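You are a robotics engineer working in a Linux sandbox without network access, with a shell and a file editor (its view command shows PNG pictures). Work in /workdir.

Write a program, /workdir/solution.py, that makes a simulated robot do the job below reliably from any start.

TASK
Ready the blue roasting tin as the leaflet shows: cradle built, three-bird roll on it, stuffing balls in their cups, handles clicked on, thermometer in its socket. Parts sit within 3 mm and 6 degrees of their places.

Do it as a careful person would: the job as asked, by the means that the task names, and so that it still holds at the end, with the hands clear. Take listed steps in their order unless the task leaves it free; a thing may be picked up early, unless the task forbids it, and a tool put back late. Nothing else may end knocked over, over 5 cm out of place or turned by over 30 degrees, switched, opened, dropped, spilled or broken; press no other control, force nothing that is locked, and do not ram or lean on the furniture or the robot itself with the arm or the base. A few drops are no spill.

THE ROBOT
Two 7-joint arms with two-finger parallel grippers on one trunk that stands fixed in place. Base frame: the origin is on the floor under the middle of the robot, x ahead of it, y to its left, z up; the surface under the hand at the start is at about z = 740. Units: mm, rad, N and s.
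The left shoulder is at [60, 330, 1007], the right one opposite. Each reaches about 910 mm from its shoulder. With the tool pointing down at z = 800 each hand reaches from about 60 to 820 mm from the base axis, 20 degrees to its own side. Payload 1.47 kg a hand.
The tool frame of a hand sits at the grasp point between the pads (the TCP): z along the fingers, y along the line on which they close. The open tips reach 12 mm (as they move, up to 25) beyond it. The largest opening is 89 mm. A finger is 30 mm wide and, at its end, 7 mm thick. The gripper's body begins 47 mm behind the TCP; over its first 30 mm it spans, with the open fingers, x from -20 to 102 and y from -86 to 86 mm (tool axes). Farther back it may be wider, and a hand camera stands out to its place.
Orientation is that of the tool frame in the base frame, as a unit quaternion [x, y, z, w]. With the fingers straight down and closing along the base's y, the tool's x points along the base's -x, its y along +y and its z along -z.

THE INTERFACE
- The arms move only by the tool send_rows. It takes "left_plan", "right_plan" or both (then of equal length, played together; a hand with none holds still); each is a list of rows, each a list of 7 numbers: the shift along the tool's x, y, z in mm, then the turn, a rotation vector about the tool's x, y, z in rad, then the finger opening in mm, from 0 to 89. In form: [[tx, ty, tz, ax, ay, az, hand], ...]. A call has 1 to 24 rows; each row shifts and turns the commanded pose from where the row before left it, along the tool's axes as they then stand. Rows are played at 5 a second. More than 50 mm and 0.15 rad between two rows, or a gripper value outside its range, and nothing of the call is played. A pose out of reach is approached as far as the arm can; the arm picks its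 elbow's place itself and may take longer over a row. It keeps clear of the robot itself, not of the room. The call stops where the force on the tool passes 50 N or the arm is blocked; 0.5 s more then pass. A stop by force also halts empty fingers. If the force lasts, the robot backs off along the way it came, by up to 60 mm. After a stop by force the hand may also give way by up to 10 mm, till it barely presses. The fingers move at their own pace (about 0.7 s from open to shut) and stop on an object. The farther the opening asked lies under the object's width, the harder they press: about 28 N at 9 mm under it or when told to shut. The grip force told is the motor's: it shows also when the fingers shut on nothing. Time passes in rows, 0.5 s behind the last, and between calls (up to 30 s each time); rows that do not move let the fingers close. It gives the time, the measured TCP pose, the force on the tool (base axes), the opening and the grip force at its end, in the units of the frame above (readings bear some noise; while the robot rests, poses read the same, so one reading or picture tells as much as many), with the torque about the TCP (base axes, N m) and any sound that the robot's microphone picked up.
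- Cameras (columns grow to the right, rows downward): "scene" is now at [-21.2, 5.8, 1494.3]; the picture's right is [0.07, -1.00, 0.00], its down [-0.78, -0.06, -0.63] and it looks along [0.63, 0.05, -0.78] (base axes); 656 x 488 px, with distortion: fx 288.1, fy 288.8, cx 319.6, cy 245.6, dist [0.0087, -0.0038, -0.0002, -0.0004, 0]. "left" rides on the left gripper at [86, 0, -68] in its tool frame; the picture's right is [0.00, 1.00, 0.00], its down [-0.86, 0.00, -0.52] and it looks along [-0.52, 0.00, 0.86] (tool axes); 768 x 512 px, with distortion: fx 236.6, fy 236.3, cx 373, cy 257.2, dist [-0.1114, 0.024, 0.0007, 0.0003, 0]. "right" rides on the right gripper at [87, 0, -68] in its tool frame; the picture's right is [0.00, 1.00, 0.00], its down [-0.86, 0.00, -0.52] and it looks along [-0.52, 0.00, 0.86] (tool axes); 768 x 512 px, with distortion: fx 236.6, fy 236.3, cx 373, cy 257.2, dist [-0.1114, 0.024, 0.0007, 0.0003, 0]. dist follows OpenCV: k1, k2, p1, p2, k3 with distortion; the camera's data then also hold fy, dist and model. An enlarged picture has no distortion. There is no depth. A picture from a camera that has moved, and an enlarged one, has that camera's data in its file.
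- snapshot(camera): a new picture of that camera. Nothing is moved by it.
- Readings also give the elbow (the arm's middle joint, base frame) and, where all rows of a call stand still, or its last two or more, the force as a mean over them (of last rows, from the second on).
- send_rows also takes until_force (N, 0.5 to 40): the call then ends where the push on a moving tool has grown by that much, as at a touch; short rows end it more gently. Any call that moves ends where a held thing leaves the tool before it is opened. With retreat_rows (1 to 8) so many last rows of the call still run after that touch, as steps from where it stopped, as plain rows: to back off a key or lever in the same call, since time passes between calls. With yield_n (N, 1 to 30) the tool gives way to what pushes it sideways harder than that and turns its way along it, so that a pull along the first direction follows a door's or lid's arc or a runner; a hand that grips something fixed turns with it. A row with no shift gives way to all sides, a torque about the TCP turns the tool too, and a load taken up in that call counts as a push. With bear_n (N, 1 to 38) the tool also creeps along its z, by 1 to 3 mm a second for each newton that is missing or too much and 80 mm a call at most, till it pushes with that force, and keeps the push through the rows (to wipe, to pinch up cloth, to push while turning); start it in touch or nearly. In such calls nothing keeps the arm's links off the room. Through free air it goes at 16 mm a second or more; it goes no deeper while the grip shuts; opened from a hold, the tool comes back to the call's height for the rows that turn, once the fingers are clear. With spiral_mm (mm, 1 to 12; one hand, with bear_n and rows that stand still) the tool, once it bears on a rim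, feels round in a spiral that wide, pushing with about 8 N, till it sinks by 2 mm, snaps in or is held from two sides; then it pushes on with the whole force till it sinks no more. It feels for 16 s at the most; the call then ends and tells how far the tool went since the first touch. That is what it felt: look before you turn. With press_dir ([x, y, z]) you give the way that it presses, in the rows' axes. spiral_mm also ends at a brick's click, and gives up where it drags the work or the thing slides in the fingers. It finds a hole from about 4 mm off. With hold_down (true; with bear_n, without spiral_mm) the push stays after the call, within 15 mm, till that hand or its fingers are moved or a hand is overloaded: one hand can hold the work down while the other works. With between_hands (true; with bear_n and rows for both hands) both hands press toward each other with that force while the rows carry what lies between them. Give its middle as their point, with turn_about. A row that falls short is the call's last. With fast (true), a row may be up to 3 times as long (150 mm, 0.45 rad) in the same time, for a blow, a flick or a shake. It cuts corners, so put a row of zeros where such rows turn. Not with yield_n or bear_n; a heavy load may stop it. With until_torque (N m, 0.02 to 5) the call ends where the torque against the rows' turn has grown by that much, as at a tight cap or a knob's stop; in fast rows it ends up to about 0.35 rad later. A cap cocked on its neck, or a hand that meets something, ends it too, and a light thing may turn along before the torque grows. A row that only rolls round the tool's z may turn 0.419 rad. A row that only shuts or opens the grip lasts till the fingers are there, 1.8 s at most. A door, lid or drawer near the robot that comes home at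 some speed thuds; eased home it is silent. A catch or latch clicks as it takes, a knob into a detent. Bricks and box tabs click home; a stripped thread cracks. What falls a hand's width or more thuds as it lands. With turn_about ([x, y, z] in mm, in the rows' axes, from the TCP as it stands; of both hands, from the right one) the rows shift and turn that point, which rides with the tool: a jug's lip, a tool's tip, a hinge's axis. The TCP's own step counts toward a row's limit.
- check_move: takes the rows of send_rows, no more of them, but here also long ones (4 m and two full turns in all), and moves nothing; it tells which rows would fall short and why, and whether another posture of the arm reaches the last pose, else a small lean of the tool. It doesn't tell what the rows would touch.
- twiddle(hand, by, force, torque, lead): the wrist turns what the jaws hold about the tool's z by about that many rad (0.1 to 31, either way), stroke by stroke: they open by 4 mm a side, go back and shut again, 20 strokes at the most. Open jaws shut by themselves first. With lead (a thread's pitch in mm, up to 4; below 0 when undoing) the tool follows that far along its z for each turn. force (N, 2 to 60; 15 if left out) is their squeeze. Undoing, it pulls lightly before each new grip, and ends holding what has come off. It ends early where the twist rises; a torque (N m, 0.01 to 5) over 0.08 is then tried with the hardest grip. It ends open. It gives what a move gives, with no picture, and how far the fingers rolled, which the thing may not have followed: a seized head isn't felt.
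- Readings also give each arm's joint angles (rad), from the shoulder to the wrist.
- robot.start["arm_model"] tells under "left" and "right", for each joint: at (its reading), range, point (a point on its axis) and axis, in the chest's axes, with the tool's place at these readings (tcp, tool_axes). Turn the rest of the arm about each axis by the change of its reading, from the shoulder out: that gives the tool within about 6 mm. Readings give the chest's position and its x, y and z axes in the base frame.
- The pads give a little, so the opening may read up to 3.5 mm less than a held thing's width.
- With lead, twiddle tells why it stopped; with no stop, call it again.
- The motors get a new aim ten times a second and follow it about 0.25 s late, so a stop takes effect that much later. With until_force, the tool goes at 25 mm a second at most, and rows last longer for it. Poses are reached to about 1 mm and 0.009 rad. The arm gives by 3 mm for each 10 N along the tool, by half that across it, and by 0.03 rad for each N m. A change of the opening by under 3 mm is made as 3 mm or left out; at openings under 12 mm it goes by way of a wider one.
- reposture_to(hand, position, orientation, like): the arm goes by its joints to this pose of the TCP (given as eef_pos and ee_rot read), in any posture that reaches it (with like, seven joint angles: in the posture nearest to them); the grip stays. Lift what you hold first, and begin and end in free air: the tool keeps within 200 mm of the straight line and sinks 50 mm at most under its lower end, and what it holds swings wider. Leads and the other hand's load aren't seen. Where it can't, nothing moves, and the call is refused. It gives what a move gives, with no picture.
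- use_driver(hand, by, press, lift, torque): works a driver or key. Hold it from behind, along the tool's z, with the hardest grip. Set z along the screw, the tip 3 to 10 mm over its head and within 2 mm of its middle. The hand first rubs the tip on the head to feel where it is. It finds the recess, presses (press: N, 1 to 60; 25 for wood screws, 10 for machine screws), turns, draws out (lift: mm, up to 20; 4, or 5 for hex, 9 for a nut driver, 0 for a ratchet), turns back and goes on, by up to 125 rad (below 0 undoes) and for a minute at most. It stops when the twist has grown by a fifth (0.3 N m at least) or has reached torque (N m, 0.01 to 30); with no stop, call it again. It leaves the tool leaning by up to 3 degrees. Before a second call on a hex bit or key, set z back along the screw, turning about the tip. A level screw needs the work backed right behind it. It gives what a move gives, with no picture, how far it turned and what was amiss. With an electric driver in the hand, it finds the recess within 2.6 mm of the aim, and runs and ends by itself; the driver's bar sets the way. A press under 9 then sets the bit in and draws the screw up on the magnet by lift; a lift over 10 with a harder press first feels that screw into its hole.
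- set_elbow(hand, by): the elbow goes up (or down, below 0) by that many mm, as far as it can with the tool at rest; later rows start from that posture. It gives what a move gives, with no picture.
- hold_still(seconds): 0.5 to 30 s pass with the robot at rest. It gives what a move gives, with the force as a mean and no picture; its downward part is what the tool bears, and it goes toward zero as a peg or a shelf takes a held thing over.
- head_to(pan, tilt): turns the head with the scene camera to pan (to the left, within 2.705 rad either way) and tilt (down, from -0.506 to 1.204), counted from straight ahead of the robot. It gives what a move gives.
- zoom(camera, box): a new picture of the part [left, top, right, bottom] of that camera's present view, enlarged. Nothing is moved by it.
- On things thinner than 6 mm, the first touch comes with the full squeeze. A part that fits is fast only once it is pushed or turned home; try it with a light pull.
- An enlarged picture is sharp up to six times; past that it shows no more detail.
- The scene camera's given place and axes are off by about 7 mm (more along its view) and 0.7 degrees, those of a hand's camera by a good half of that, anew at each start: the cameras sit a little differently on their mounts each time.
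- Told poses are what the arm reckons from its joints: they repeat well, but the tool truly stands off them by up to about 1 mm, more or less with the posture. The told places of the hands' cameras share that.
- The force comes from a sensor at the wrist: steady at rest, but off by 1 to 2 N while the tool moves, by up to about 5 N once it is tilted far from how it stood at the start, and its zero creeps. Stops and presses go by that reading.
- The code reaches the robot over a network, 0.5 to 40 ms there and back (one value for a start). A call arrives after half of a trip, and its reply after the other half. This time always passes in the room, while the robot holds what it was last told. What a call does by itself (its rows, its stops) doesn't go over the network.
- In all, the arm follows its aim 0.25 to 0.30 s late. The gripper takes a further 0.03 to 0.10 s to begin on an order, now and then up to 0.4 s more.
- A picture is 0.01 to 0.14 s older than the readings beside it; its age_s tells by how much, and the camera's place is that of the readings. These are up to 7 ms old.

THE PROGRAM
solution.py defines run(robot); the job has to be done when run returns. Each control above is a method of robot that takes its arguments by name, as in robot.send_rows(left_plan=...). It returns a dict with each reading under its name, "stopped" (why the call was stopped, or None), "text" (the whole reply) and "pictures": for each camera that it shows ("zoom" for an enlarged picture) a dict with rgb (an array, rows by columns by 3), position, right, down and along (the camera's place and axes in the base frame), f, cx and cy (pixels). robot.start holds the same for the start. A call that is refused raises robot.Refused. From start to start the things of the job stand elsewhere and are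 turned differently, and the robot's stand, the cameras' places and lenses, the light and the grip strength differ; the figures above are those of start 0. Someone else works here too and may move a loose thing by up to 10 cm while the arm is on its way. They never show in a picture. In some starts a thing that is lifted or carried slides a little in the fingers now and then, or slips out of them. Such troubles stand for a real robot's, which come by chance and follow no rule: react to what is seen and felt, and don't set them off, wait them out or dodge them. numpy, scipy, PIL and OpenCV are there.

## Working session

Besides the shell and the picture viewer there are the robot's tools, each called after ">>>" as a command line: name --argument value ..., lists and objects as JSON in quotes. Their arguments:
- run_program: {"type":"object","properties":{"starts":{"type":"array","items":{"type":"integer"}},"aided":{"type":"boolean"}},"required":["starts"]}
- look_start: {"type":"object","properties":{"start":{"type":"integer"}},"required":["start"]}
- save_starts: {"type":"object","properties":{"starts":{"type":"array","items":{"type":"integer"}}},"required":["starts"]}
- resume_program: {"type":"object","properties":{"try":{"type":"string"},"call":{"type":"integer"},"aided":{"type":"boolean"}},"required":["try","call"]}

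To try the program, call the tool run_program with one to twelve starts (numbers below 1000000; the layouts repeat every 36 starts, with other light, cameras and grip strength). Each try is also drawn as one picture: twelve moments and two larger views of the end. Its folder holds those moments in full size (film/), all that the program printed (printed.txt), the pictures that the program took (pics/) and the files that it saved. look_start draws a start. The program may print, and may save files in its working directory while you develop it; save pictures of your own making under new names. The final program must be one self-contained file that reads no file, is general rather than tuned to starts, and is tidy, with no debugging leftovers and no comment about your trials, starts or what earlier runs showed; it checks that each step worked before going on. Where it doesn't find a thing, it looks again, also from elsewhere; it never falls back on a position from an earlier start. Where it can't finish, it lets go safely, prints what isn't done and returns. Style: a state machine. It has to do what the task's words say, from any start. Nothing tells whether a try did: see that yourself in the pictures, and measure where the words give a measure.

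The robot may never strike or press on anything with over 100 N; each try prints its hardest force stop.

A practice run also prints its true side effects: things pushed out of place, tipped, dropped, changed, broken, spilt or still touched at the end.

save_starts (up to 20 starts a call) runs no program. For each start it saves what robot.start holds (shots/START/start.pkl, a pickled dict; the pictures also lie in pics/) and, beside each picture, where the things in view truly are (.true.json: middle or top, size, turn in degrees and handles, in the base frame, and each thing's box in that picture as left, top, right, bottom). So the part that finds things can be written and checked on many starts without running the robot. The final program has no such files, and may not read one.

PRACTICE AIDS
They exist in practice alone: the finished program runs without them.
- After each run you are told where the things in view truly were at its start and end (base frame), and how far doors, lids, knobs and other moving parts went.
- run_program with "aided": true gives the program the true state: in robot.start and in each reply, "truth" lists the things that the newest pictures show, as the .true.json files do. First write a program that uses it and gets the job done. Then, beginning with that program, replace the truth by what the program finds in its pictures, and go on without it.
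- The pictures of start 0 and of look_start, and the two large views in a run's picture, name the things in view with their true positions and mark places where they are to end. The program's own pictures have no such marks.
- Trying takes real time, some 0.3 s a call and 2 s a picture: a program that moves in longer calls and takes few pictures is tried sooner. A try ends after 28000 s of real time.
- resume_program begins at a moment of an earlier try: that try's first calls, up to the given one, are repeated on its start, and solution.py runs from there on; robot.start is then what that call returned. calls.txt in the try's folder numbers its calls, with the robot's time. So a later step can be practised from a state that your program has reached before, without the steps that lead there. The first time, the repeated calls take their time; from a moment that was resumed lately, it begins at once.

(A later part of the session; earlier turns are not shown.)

```bash
cd /workdir; ls; wc -l src/*.py; cat src/27_kinds.py; cat /tmp/t1.py
```

```text
build.py
dev
m1.png
m2.png
mont.py
pics
runs
shots
solution.py
src
start0
    82 src/10_geom.py
    47 src/15_dev.py
   128 src/20_shape.py
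   128 src/25_parts.py
   174 src/27_kinds.py
   210 src/30_picture.py
   205 src/35_find.py
   153 src/40_arm.py
   185 src/50_hand.py
   264 src/60_world.py
   313 src/70_plan.py
   603 src/80_job.py
  2492 total
def fingertips(gap):
    """How far the fingertips reach beyond the tool's origin at an opening."""
    return np.sqrt(55 ** 2 - (gap / 2 - 9) ** 2) - 30


@dataclass(eq=False)
class Grip:
    """A pose of the tool in a thing's frame, and how wide the thing is there. A rough grip only serves to shift it.

    The fingers go deeper by sink unless they touch the floor first, as their rounded ends would squeeze a thin thing out."""

    pose: np.ndarray
    width: float
    cost: float = 0.0
    rough: bool = False
    sink: float = 0.0


@dataclass(eq=False)
class Kind:
    """A sort of thing.

    rests: the ways it lies on a floor at z = 0, under the sign by which it is then first noticed.
    period: the turn on the floor after which it looks the same. proof: the least support that counts as seen.
    twins: moves that leave it the same. The fingers come wider than a grip's width by margin, shut under it by bite and let
    go by slack. squeeze: the light grip force that food is held with. squashed: how it looks in the fingers, if they change it.
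    sidestep leads from one close look at it to the next (tool axes). tumbles: more ways it may lie after a fall.
    lays: the ways it is laid down on the table between two moves, the handiest first; its last rest if none are given."""

    name: str
    shape: Shape
    rests: dict
    period: float
    colour: str = ""
    proof: float = 0.4
    count: int = 1
    twins: list = ()
    grips: list = ()
    margin: float = 10.0
    bite: float = 10.0
    slack: float = 10.0
    squeeze: float = None
    squashed: "Kind" = None
    spin_axis: int = None
    sidestep: tuple = (0, 45, 0)
    tumbles: list = ()
    lays: list = ()

    def __post_init__(self):
        self.lays = self.lays or [T for some in self.rests.values() for T in some][-1:]

    def locate(self, pictures, T, span, grain=0.7):
        span = np.array(span, float)
        if self is BALL:
            return locate_ball(pictures, T, span)
        if self.spin_axis is not None:
            span[3 + self.spin_axis] = 0
        return locate(pictures, self.shape, T, span, grain)


@dataclass(eq=False)
class Thing:
    kind: Kind
    pose: np.ndarray

    @property
    def skin(self):
        return carry(self.pose, self.kind.shape.skin)

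    @property
    def solids(self):
        return self.kind.shape.solids_at(self.pose)


def grips(width, depth, pitches=(0,), rolls=(0,), offsets=(0,), at=np.eye(4), cost=0.0, rough=False, sink=0.0):
    """Grips from above that close along y, the fingertips depth beyond the point at."""
    return [Grip(at @ turn(X, 180) @ turn(Y, pitch) @ turn(X, roll) @ shift(offset, 0, depth - fingertips(width)),
                 width, cost + 0.03 * abs(offset) + 0.01 * abs(roll), rough, sink)
            for pitch, roll, offset in itertools.product(pitches, rolls, offsets)]


def spins(axis, angles, flips=(np.eye(4),)):
    return [turn(axis, angle) @ flip for angle in angles for flip in flips]


FINGERS, IN_STAND = fingers_shape(), shift(0, 0, 68)
POST_GRIPS = [grip for y, k, (pitch, offset, depth, sink) in itertools.product((52.3, -52.3), (1, -1), (
    (0, 0, 4, 0), (25, 0, 8, 0), (45, 15, 3, 2), (55, 15, 2.6, 2), (80, 8, 1.5, 2), (105, -15, 2.2, 2), (120, -15, 2.4, 2),
    (135, -15, 3, 2))) for grip in grips(11, depth, (k * pitch,), offsets=(k * offset,), at=shift(0, y, 58), rough=True, sink=sink)]
EDGE_GRIPS = [grip for k in (1, -1)
              for grip in grips(42.3, 2, at=shift(0, 0, 21.1) @ turn(Y, 90 * k) @ turn(Z, 90), cost=1.0, rough=True, sink=2)]
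ROOM = Kind("table", room_shape(), {}, 360)
LEAFLET = Kind("leaflet", leaflet_shape(), {}, 360)
TIN = Kind("tin", tin_shape(), {"blue": [np.eye(4)]}, 180, "blue", 0.3)
TRAY = Kind("tray", tray_shape(), {"white": [np.eye(4)]}, 90, "white")
STAND = Kind("stand", stand_shape(), {"brown": [np.eye(4)]}, 0, "brown", 0.5)
FRAME = Kind("frame", frame_shape(), {"rack": [shift(0, 0, 8)]}, 180, proof=0.36, count=2, twins=HALF_TURNS,
             grips=grips(6, 0, (0, 8, 16, -8, -16), at=flat(0, 0, 19, 90)) + POST_GRIPS + EDGE_GRIPS, margin=14, slack=14,
             lays=[np.eye(4), shift(0, 0, 3) @ turn(Y, 90)],
             tumbles=[shift(0, 0, z) @ turn(Y, tilt) for z, tilt in ((1, 0), (3, 25), (3, 50), (3, 70), (3.5, 90), (22, 104))])
ROD = Kind("rod", rod_shape(), {"rack": [shift(0, 0, 19.5)], "lines": [shift(0, 0, 6)]}, 180, proof=0.28, count=5,
           twins=spins(X, range(-30, 31, 5), HALF_TURNS),
           grips=grips(6.5, 7, (0, 10, -10), sink=1.5) + grips(6.5, 4.5, (0, 10, -10, 20, -20), cost=2.0, sink=3)
           + grips(6.5, 4.5, (0, 15, -15), offsets=(20, -20, 40, -40, 60, -60), rough=True, sink=3)
           + grips(6.5, 2, (10, -10), offsets=(0, 40, -40), cost=3.0, rough=True, sink=3),
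           margin=9, slack=9, spin_axis=0, tumbles=[shift(0, 0, z) @ turn(Y, tilt) for z, tilt in ((40, 0), (28, 12), (28, -12))])
ROLL = Kind("roll", roll_shape(), {"meat": [shift(0, 0, 28.3)]}, 180, "meat", 0.3,
            twins=spins(X, range(-20, 21, 5), HALF_TURNS), grips=grips(55.5, 8, (0, 10, -10, 20, -20)),
            margin=15, bite=10.5, slack=8, squeeze=4.3, spin_axis=0, tumbles=[shift(0, 0, 60)],
            squashed=Kind("squashed roll", squashed_roll_shape(), {}, 180, proof=0.3, spin_axis=0))
BALL = Kind("ball", Sphere(15.5), {"crust": [shift(0, 0, 15.3)]}, 0, "crust", 0.45, count=8,
            twins=spins(Z, range(0, 360, 15)),
            grips=grips(31, 5, (0, 4, 7, 10, 16, 23, 30, -10), (0, 8, -8), (0, 4, -4))
            + grips(31, 3.5, (0, 4, 7, 10, 20), (15, -15, 21, -21), (0, 4), cost=0.5) + grips(31, 5, (38, 45), rough=True),
            margin=11, bite=2.6, slack=6, squeeze=2.3, sidestep=(-70, 0, 0), tumbles=[shift(0, 0, 50)])
HANDLE = Kind("handle", handle_shape(), {"red": [shift(0, 0, 7.5)]}, 180, "red", count=2, twins=HALF_TURNS,
              grips=grips(18, 0, (0, 10, -10, 20, -20))
              + grips(18, 0, (0, 20, -20), (10, -10), rough=True, sink=3)
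              + grips(18, 0, (0, 20, -20, 35, -35), offsets=(40, -40), cost=1.0, rough=True), slack=5,
              tumbles=[shift(0, 0, 9) @ turn(X, 90), shift(0, 0, 45), shift(0, 0, 25) @ turn(Y, 15), shift(0, 0, 25) @ turn(Y, -15)])
THERMOMETER = Kind("thermometer", thermometer_shape(),
                   {"corners": [shift(0, 0, 19.4) @ turn(Y, 90), shift(0, 0, 20.5) @ turn(Y, 74.7)]}, 360, proof=0.28,
                   twins=spins(Z, range(0, 360, 10)),
                   grips=grips(39, 6, (0, 10, 20, 30))
                   + grips(39, 7, (-22, -30, -38, -45, -52), offsets=(0, 6), cost=0.5)
                   + grips(39, 7, (36, 42, 48), offsets=(0, -6, 6), cost=0.5)
                   + grips(39, 5, (60, -60, 75, -75, 90, -90, 105, -105, 120, -120), rough=True)
                   + grips(13, -7, (0, 20, -20), at=turn(X, 90), rough=True)
                   + [grip for z in (-24, -36) for grip in grips(8, 5, (0, 15, -15, 30, -30, 45, -45), (0, 12, -12),
                                                                 at=shift(0, 0, z) @ turn(Y, 90), cost=1.0, rough=True)],
                   margin=11, slack=5, spin_axis=2,
                   tumbles=[IN_STAND, shift(0, 0, 6.7) @ turn(Y, 180), shift(0, 0, 25) @ turn(Y, 125)])
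PARTS = FRAME, ROD, ROLL, BALL, HANDLE, THERMOMETER


class Rack:
    """The rack in which all the parts of a kind lie side by side: its own kind, their kind as one row, their slots."""

    def __init__(self, kind, shape, slots):
        self.kind, row = Kind("rack", shape, {}, 180), Shape()
        self.slots = [slot @ kind.rests["rack"][0] for slot in slots]
        for slot in self.slots:
            row.add(kind.shape, slot)
        self.row = Kind(kind.name + "s", row, {"rack": [np.eye(4)]}, 180, proof=kind.proof)


RACKS = {FRAME: Rack(FRAME, rack_shape((45, 50), (17, 31), 21), [shift(x) for x in (-24, 24)]),
         ROD: Rack(ROD, rack_shape((70, 77), (55, 65), 24), [shift(0, y) for y in range(-64, 65, 32)])}


@dataclass(eq=False)
class Place:
    """Where a part belongs in the tin's frame; part is what sits there.

    Where the fingers have no room farther down, the part is let go of drop mm higher. It goes in from entry mm above that."""

    kind: Kind
    pose: np.ndarray
    entry: float
    drop: float = 0.0
    part: Thing = None


def leaflet_steps():
    """The places of all parts, in the leaflet's order. Places in one list may be filled in any order."""
    rods = [Place(ROD, shift(0, y, TIN_FLOOR + z), 14) for y, z in NOTCHES]
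    return [[Place(FRAME, shift(x, 0, TIN_FLOOR), 20) for x in (SLOT_X, -SLOT_X)],
            rods[:1], rods[1:3], rods[3:],
            [Place(ROLL, shift(0, 0, TIN_FLOOR + 59.4), 3)],
            [Place(BALL, shift(x, y, TIN_FLOOR + 15.3), 3) for x, y in CUPS],
            [Place(HANDLE, flat(x, 0, TIN_FLOOR + 75.2 + 7.5, 90), 6, 6) for x in (SLOT_X, -SLOT_X)],
            [Place(THERMOMETER, shift(SOCKET_X, 0, TIN_FLOOR + 63.6), 14, 17.4)]]


import sys; sys.path.insert(0,'/workdir/dev')
from plantest2 import *
for k in (FRAME,ROD,ROLL,BALL,HANDLE,THERMOMETER): print(k.name,[ (T[2,3].round(1),T[2,2].round(2)) for T in k.lays])
# lowest finger point for each grip on a lying frame
L=flat(0,0,TABLE,0)@FRAME.lays[1]
for g in FRAME.grips[5:]:
    T=L@g.pose
    if T[2,2]<-0.4:
        pts=np.array([p for low,high in finger_boxes(g.width)[:2] for k in (1,-1) for p in itertools.product(*zip(low*[1,k,1],high*[1,k,1]))]); w=carry(T,pts); i=w[:,2].argmin()
        print(ang(T),'lowest',(w[i]-[0,0,TABLE]).round(1))
for r,n in (('053_start20',97),('053_start21',9)):
    j=state(r,n); t0=time.time(); print(' '.join(play(j.world,list(j.world.hands),True,ROD if r[-1]=='1' else None)),time.time()-t0)
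```

```bash
cd /workdir; cat src/50_hand.py; cat src/25_parts.py
```

```text
# ---------------------------------------------------------------- cameras and hands

class Camera:
    """Takes enlarged pictures; mount corrects the camera's told pose."""

    def __init__(self, robot, name):
        self.robot, self.name = robot, name
        self.lens = robot.start["pictures"][name]
        self.mount = np.eye(4)

    def picture(self, pose, points):
        """A picture that holds the points, with the camera at pose.

        The place told with a picture stands a little off the arm's readings, so the one derived from these is kept."""
        size = np.array(self.lens["rgb"].shape[1::-1])
        local = carry(inverse(pose @ self.mount), points)
        plane = (local[:, :2] / np.maximum(local[:, 2:], 10)).clip(-1.6, 1.6)
        square = (plane ** 2).sum(1, keepdims=True).clip(0, 2.5)
        k1, k2 = self.lens.get("dist", (0, 0))[:2]
        pixels = self.lens["f"] * plane * (1 + k1 * square + k2 * square ** 2) + [self.lens["cx"], self.lens["cy"]]
        low, high = pixels.min(0).clip(0, size), pixels.max(0).clip(0, size)
        half = size * np.clip(((high - low) / size).max(), 1 / 6, 0.98) / 2
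        middle = ((low + high) / 2).clip(half, size - half)
        box = [int(v) for v in np.r_[middle - half, middle + half]]
        data = self.robot.zoom(camera=self.name, box=box)["pictures"]["zoom"]
        picture = Picture(dict(data, position=pose[:3, 3]), self.mount)
        _CALLS[1] += 1; picture.number = _CALLS[1] - 1; _CALLS[0] += 1; log("    zoom", picture.number, box)  #dev
        return picture


def paced(path, speed):
    """One pose a row along the path; fast moves ease in and out."""
    steps = np.array([untwist(inverse(A) @ B) for A, B in zip(path, path[1:])])
    lengths = np.maximum(np.linalg.norm(steps[:, :3], axis=1), 5.5 * np.linalg.norm(steps[:, 3:], axis=1)) + 1e-6
    marks = np.r_[0, np.cumsum(lengths)]
    pace = np.ones(int(np.ceil(marks[-1] * 5 / speed)))
    if speed > 60 and marks[-1] > 8:
        pace = np.r_[0.25, 0.6, pace[1:], 0.6, 0.25]
    poses = []
    for mark in np.cumsum(pace) / pace.sum() * marks[-1]:
        k = min(np.searchsorted(marks, mark), len(steps)) - 1
        poses.append(path[k] @ twist(steps[k] * (mark - marks[k]) / lengths[k]))
    return poses


class Hand:
    """One arm with its gripper and camera. aim is the commanded pose, pose the measured one.

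    rest is out of the head's view of the table. The arm gets there by its joints from gate, where the upper arm stands
    upright, which keeps the elbow off the wall. failures are poses at which something went wrong. tip is where the fingers truly stand in the
    told tool frame, and bias is how far off this arm reckons the tin."""

    def __init__(self, robot, name):
        self.robot, self.name = robot, name
        self.side = 1 if name == "left" else -1
        self.camera, self.tip = Camera(robot, name), np.eye(4)
        self.note(robot.start)
        self.aim, self.opening = self.pose, min(self.gap, 89.0)
        self.parked, self.failures, self.bias = False, [], np.eye(4)
        self.camera_on_tool = inverse(self.pose) @ camera_pose(self.camera.lens)
        self.rest = tool_pose(parking_place(self.side), 0)
        self.gate = tool_pose((520, 200 * self.side, 1100), 0)

    def note(self, reply):
        def read(key):
            return np.array(reply[f"{self.name}_{key}"], float)

        told = shift(*read("eef_pos"))
        told[:3, :3] = Rotation.from_quat(read("ee_rot")).as_matrix()
        self.pose = told @ self.tip
        self.force, self.torque, self.joints = read("ft_force"), read("wrist_torque"), read("joint angles")
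        self.gap, self.squeeze, self.elbow = float(read("finger_gap")), float(read("gripper_force")), read("elbow")
        self.stopped = reply["stopped"]
        self.snapped = any(line.startswith("heard") and "snap" in line for line in reply["text"].splitlines())
        log_reply(self, reply)  #dev

    def move_tip(self, by):
        self.tip, self.pose, self.aim = self.tip @ by, self.pose @ by, self.aim @ by
        self.camera_on_tool = inverse(by) @ self.camera_on_tool

    def play(self, poses, **options):
        """Passes through the poses, one a row. False if the move was cut short."""
        for first in range(0, len(poses), 24):
            path = [self.aim, *poses[first:first + 24]]
            steps = [untwist(inverse(A) @ B) for A, B in zip(path, path[1:])]
            told = (untwist(self.tip @ twist(step) @ inverse(self.tip)) for step in steps)
            rows = [[*step[:3].tolist(), *np.radians(step[3:]).tolist(), float(self.opening)] for step in told]
            log("play", len(rows), options)  #dev
            self.aim = path[-1]  #dev
            self.note(self.robot.send_rows(**{self.name + "_plan": rows}, **options))
            self.aim = path[-1]
            if self.stopped:
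                passed = (A @ twist(step * share) for A, step in zip(path, steps) for share in np.linspace(0, 1, 21))
                self.aim = min(passed, key=lambda T: sum(apart(T, self.pose)))
            if self.stopped or "until_force" not in options:
                self.track()
            if self.stopped:
                return False
        return True

    def track(self):
        """Rows are relative, so aim can drift from what the arm is really told: this keeps it near the measured pose."""
        error = untwist(inverse(self.aim) @ self.pose).reshape(2, 3)
        excess = (np.linalg.norm(error, axis=1, keepdims=True) - [[1.0], [0.55]]).clip(0)
        self.aim = self.aim @ twist((unit(error) * excess).ravel())

    def follow(self, legs, speed=200.0, **options):
        """Moves along the legs (lists of poses) at up to speed, in mm/s."""
        poses = [self.aim]
        for leg in legs:
            poses += paced([poses[-1], *leg], speed)
        return self.play(poses[1:] + poses[-1:] * (not options), **options)

    def go(self, T, speed=120.0, **options):
        return self.follow([[T]], speed, **options)

    def feel(self, T, speed, force):
        """Moves to T, unless it meets something first. True if it did."""
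        speed = max(speed, apart(self.aim, T)[0] / 4.6)
        return not self.go(T, speed, until_force=force)

    def press(self, force):
        """Pushes straight down in short steps till something snaps or the force is reached, and eases off again.

        The arm gives outward as it pushes, so the aim is drawn in to match. True if something snapped."""
        aim, start, free, snapped = self.aim, self.pose[:3, 3], self.force, False
        outward = unit((start - shoulder(self.side))[:2])
        for _ in range(16):
            if snapped or self.force[2] - free[2] > force:
                break
            aside = 0.3 * (self.force - free)[:2] - 0.5 * (self.pose[:3, 3] - start)[:2] - 0.75 * outward
            self.play([shift(*aside, -2.5) @ self.aim], until_force=40)
            snapped = self.snapped
        self.follow([[raised(aim, self.pose[2, 3] - start[2])]], 30, until_force=40)
        return snapped

    def settle(self, T, within=0.25):
        """Goes to T and corrects what the arm falls short by sideways."""
        self.go(T, 60)
        for _ in range(4):
            error = T[:2, 3] - self.pose[:2, 3]
            if np.linalg.norm(error) > within:
                self.go(shift(*0.8 * error) @ self.aim)

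    def open_to(self, opening):
        self.opening = float(np.clip(opening, 0, 89))
        self.play([self.aim])

    def pinch(self, opening, squeeze):
        """Shuts the fingers on something soft, a little farther each time, till they hold it with that squeeze."""
        for _ in range(5):
            self.open_to(opening)
            for _ in range(4):
                gap = self.gap
                self.play([self.aim])
                if abs(self.gap - gap) < 0.6:
                    break
            if self.squeeze > squeeze:
                break
            self.open_to(opening + 3.5)
            opening -= 1.1

    def swing_to(self, T):
        """Goes to T by the joints, into the elbow-up posture."""
        try:
            self.note(self.robot.reposture_to(hand=self.name, position=(T @ inverse(self.tip))[:3, 3].tolist(),
                                              orientation=Rotation.from_matrix(T[:3, :3]).as_quat().tolist(),
                                              like=posture(self.side, T)[0].tolist()))
        except self.robot.Refused as refusal:
            log("REFUSED", refusal)  #dev
            return False
        self.aim = self.pose if self.stopped else T
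        return not self.stopped

    def picture(self, points):
        """A picture of the points. It also tells where the tool stood, and the fingers as solids."""
        picture = self.camera.picture(self.pose @ self.camera_on_tool, points)
        picture.tool = picture.told @ inverse(self.camera_on_tool)
        fingers = Shape(mesh=100.0)
        for (low, high), k in itertools.product(finger_boxes(self.gap), (1, -1)):
            fingers.box(low * [1, k, 1], high * [1, k, 1])
        picture.screens = picture.fingers = list(fingers.solids_at(picture.tool))
        return picture


# ---------------------------------------------------------------- the kit, measured in mm

TABLE = 740.0
ALONG_X = axes_pose((0, 0, 0), Y, X)
HALF_TURNS = [np.eye(4), turn(Z, 180)]
CUPS = [(x, y) for x in (-99, -33, 33, 99) for y in (-85.7, 85.7)]
NOTCHES = [(0, 25.4), (21, 35.9), (-21, 35.9), (41.8, 42.0), (-41.8, 42.0)]
SLOT_X, SOCKET_X, TIN_FLOOR = 95.0, 129.3, 4.0


def tin_shape():
    """Origin on the table under the middle, x toward the thermometer's socket."""
    s = Shape(3.0)
    for radius, (k, (x, y)) in itertools.product((15, 12), enumerate([(135, 95), (95, 135)] * 2)):
        corner = turn(Z, 90 * k) @ shift(x, y)
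        s.circle(radius, 28.85, corner, 0, 90).line([(radius, 0, 28.85), (radius, -2 * y, 28.85)], corner)
    for k in (1, -1):
        s.box((-147, k * 107, 0), (147, k * 110, 28.6)).box((k * 147, -107, 0), (k * 150, 107, 28.6))
    for x, y in CUPS:
        s.circle(17.55, 9, shift(x, y)).circle(14.6, 9, shift(x, y))
    s.skin = np.r_[s.skin, s.points]
    for x, k in itertools.product((SLOT_X, -SLOT_X), (1, -1)):
        at = shift(x) @ np.diag([1.0, k, 1.0, 1.0])
        s.line([(-3.35, 58.25, 22.8), (3.35, 58.25, 22.8)], at)
        for j in (1, -1):
            s.box((x + j * 3.35, k * 29.85, 3), (x + j * 7.75, k * 62.5, 19.8))
            s.box((x + j * 5.4, k * 29.85, 3), (x + j * 7.75, k * 62.5, 22.8))
            s.line([(j * 5.4, 58.25, 22.8), (j * 5.4, 29.85, 22.8), (j * 7.75, 29.85, 22.8), (j * 7.75, 62.5, 22.8),
                    (0, 62.5, 22.8)], at)
            s.line([(j * 3.35, 58.25, 19.8), (j * 3.35, 29.85, 19.8)], at)
    s.cylinder(9.6, 3, 34.2, shift(SOCKET_X), rims=())
    return s.circle(8.5, 36, shift(SOCKET_X)).circle(4.3, 34.2, shift(SOCKET_X))


def frame_shape():
    """Origin in the middle of the lower edge, x across the plate."""
    s = Shape(2.0)
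    half = [(57.8, 0), (57.8, 75.2), (47.85, 75.2), (46.05, 38.7), (37.5, 38.7), (37.5, 44.1), (34.75, 48.3),
            (28.15, 48.3), (25.4, 44.1), (25.4, 32.6), (16.6, 32.6), (16.6, 38.05), (13.85, 42.25), (7.2, 42.25),
            (4.45, 38.05), (4.45, 22.1)]
    s.extrusion(half + [(-y, z) for y, z in half[::-1]], -3, 3, ALONG_X).box((-3, -57.8, 0), (3, 57.8, 22.1))
    for k in (1, -1):
        for y0, y1, z in ((4.45, 57.8, 32.6), (25.4, 57.8, 38.7), (4.45, 16.6, 38.05), (25.4, 37.5, 44.1),
                          (7.2, 13.85, 42.25), (28.15, 34.75, 48.3), (47.85, 57.8, 75.2)):
            s.box((-3, k * y0, 22), (3, k * y1, z))
        s.cylinder(3, 75.2, 86, shift(0, k * 53), rims=(1,)).circle(2, 87, shift(0, k * 53))
    return s


def rod_shape():
    s = Shape(3.0).cylinder(3.25, -101.4, 101.4, ALONG_X, rims=())
    s.spacing = 1.0
    return s.cylinder(5.9, 102, 108.3, ALONG_X).cylinder(5.9, -108.3, -102, ALONG_X)


def handle_shape():
    s = Shape(3.0).box((-66, -9, -7.5), (66, 9, 7.5), edges=True)
    s.spacing = 1.0
    for x, z in itertools.product((53, -53), (7.5, -7.5)):
        s.circle(3.3, z, shift(x))
    return s


def thermometer_shape():
    """Origin in the middle of the head, the stem along -z."""
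    return Shape(2.0).cylinder(19.5, -5.7, 5.7).circle(17.7, 6.7).cylinder(4, -63, -5.7, rims=(0,))


def stand_shape():
    return Shape(2.0).cylinder(28, 0, 5).cylinder(11, 5, 33).circle(4.4, 32)


def roll_shape():
    s = Shape(3.0).cylinder(28.9, -66, 66, ALONG_X, rims=()).cylinder(25.5, -73, 73, ALONG_X, rims=())
    s.rounds, s.solids[0, :, 3] = s.rounds[s.rounds[:, 6] > 28], s.solids[0, :, 3] - 1
    for x, side in itertools.product((-54.8, -27.4, 0, 27.4, 54.8), (0.9, -0.9)):
        s.circle(28.8, x + side, ALONG_X)
    return s.cylinder(23.8, -77.5, -73, ALONG_X, rims=(0,)).cylinder(23.8, 73, 77.5, ALONG_X, rims=(1,))


def squashed_roll_shape():
    s, section = Shape(3.0), np.diag([1, 0.85, 1.0, 1]) @ ALONG_X
    for x, radius in ((-77.5, 22.3), (-55, 28.3), (-27.5, 28.3), (0, 28.3), (27.5, 28.3), (55, 28.3), (77.5, 22.3)):
        s.circle(radius, x, section)
    a = np.radians(np.arange(12) * 30)
    return s.prism(np.c_[24 * np.cos(a), 28 * np.sin(a)], -70, 70, ALONG_X)


def tray_shape():
    s = Shape(4.0)
    for k in (1, -1):
        s.line([(-100, k * 119, 11), (100, k * 119, 11)]).line([(k * 119, -100, 11), (k * 119, 100, 11)])
    s.skin = np.r_[s.points, s.points * [0.96, 0.96, 0.8]]
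    return s


def rack_shape(half, rail, height):
    """A plate with two rails along y."""
    s = Shape(4.0).box((-half[0], -half[1], 0), (*half, 7.5), edges=True)
    for k in (1, -1):
        s.box((k * rail[0], -half[1], 7), (k * rail[1], half[1], height))
    return s


def leaflet_shape():
    """Origin in the middle of the lower edge; the board leans back toward +x."""
    board = Shape(5.0, 12.0).box((0, -210, 0), (1, 210, 305), turn(Y, 17.5), edges=True)
    return board.line([(0, -200, 9), (0, 200, 9)], turn(Y, 17.5))


def fingers_shape():
    """The edges of the fully open fingers that the hand's own camera sees, in the tool frame."""
    s = Shape(1.0)
    for ends, k in itertools.product((((15, 46.7, 10.3), (15, 50.6, 10.3)), ((12, 44.7, 10.8), (-12, 44.7, 10.8)),
                                      ((15, 52, 11), (15, 52, -1)), ((15, 44.3, 8), (15, 44.3, -24)),
                                      ((9, 57.35, 0), (9, 57.55, -22))), (1, -1)):
        s.line(np.multiply(ends, (1, k, 1)))
    return s


def room_shape():
    """Origin on the table's near left corner; its skin is the side wall with the window sill, and the back wall."""
    s = Shape(6.0).line([(0, -900, 0), (0, 0, 0), (807, 0, 0), (807, -200, 0)])
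    s.skin = (Shape(mesh=16.0).prism([(-400, 0), (807, 0), (807, 0.1)], 0, 640).box((-400, -68, 225), (365, 0, 255))
              .prism([(807, 0), (807, -1000), (807.1, 0)], 0, 400)).skin
    return s
```

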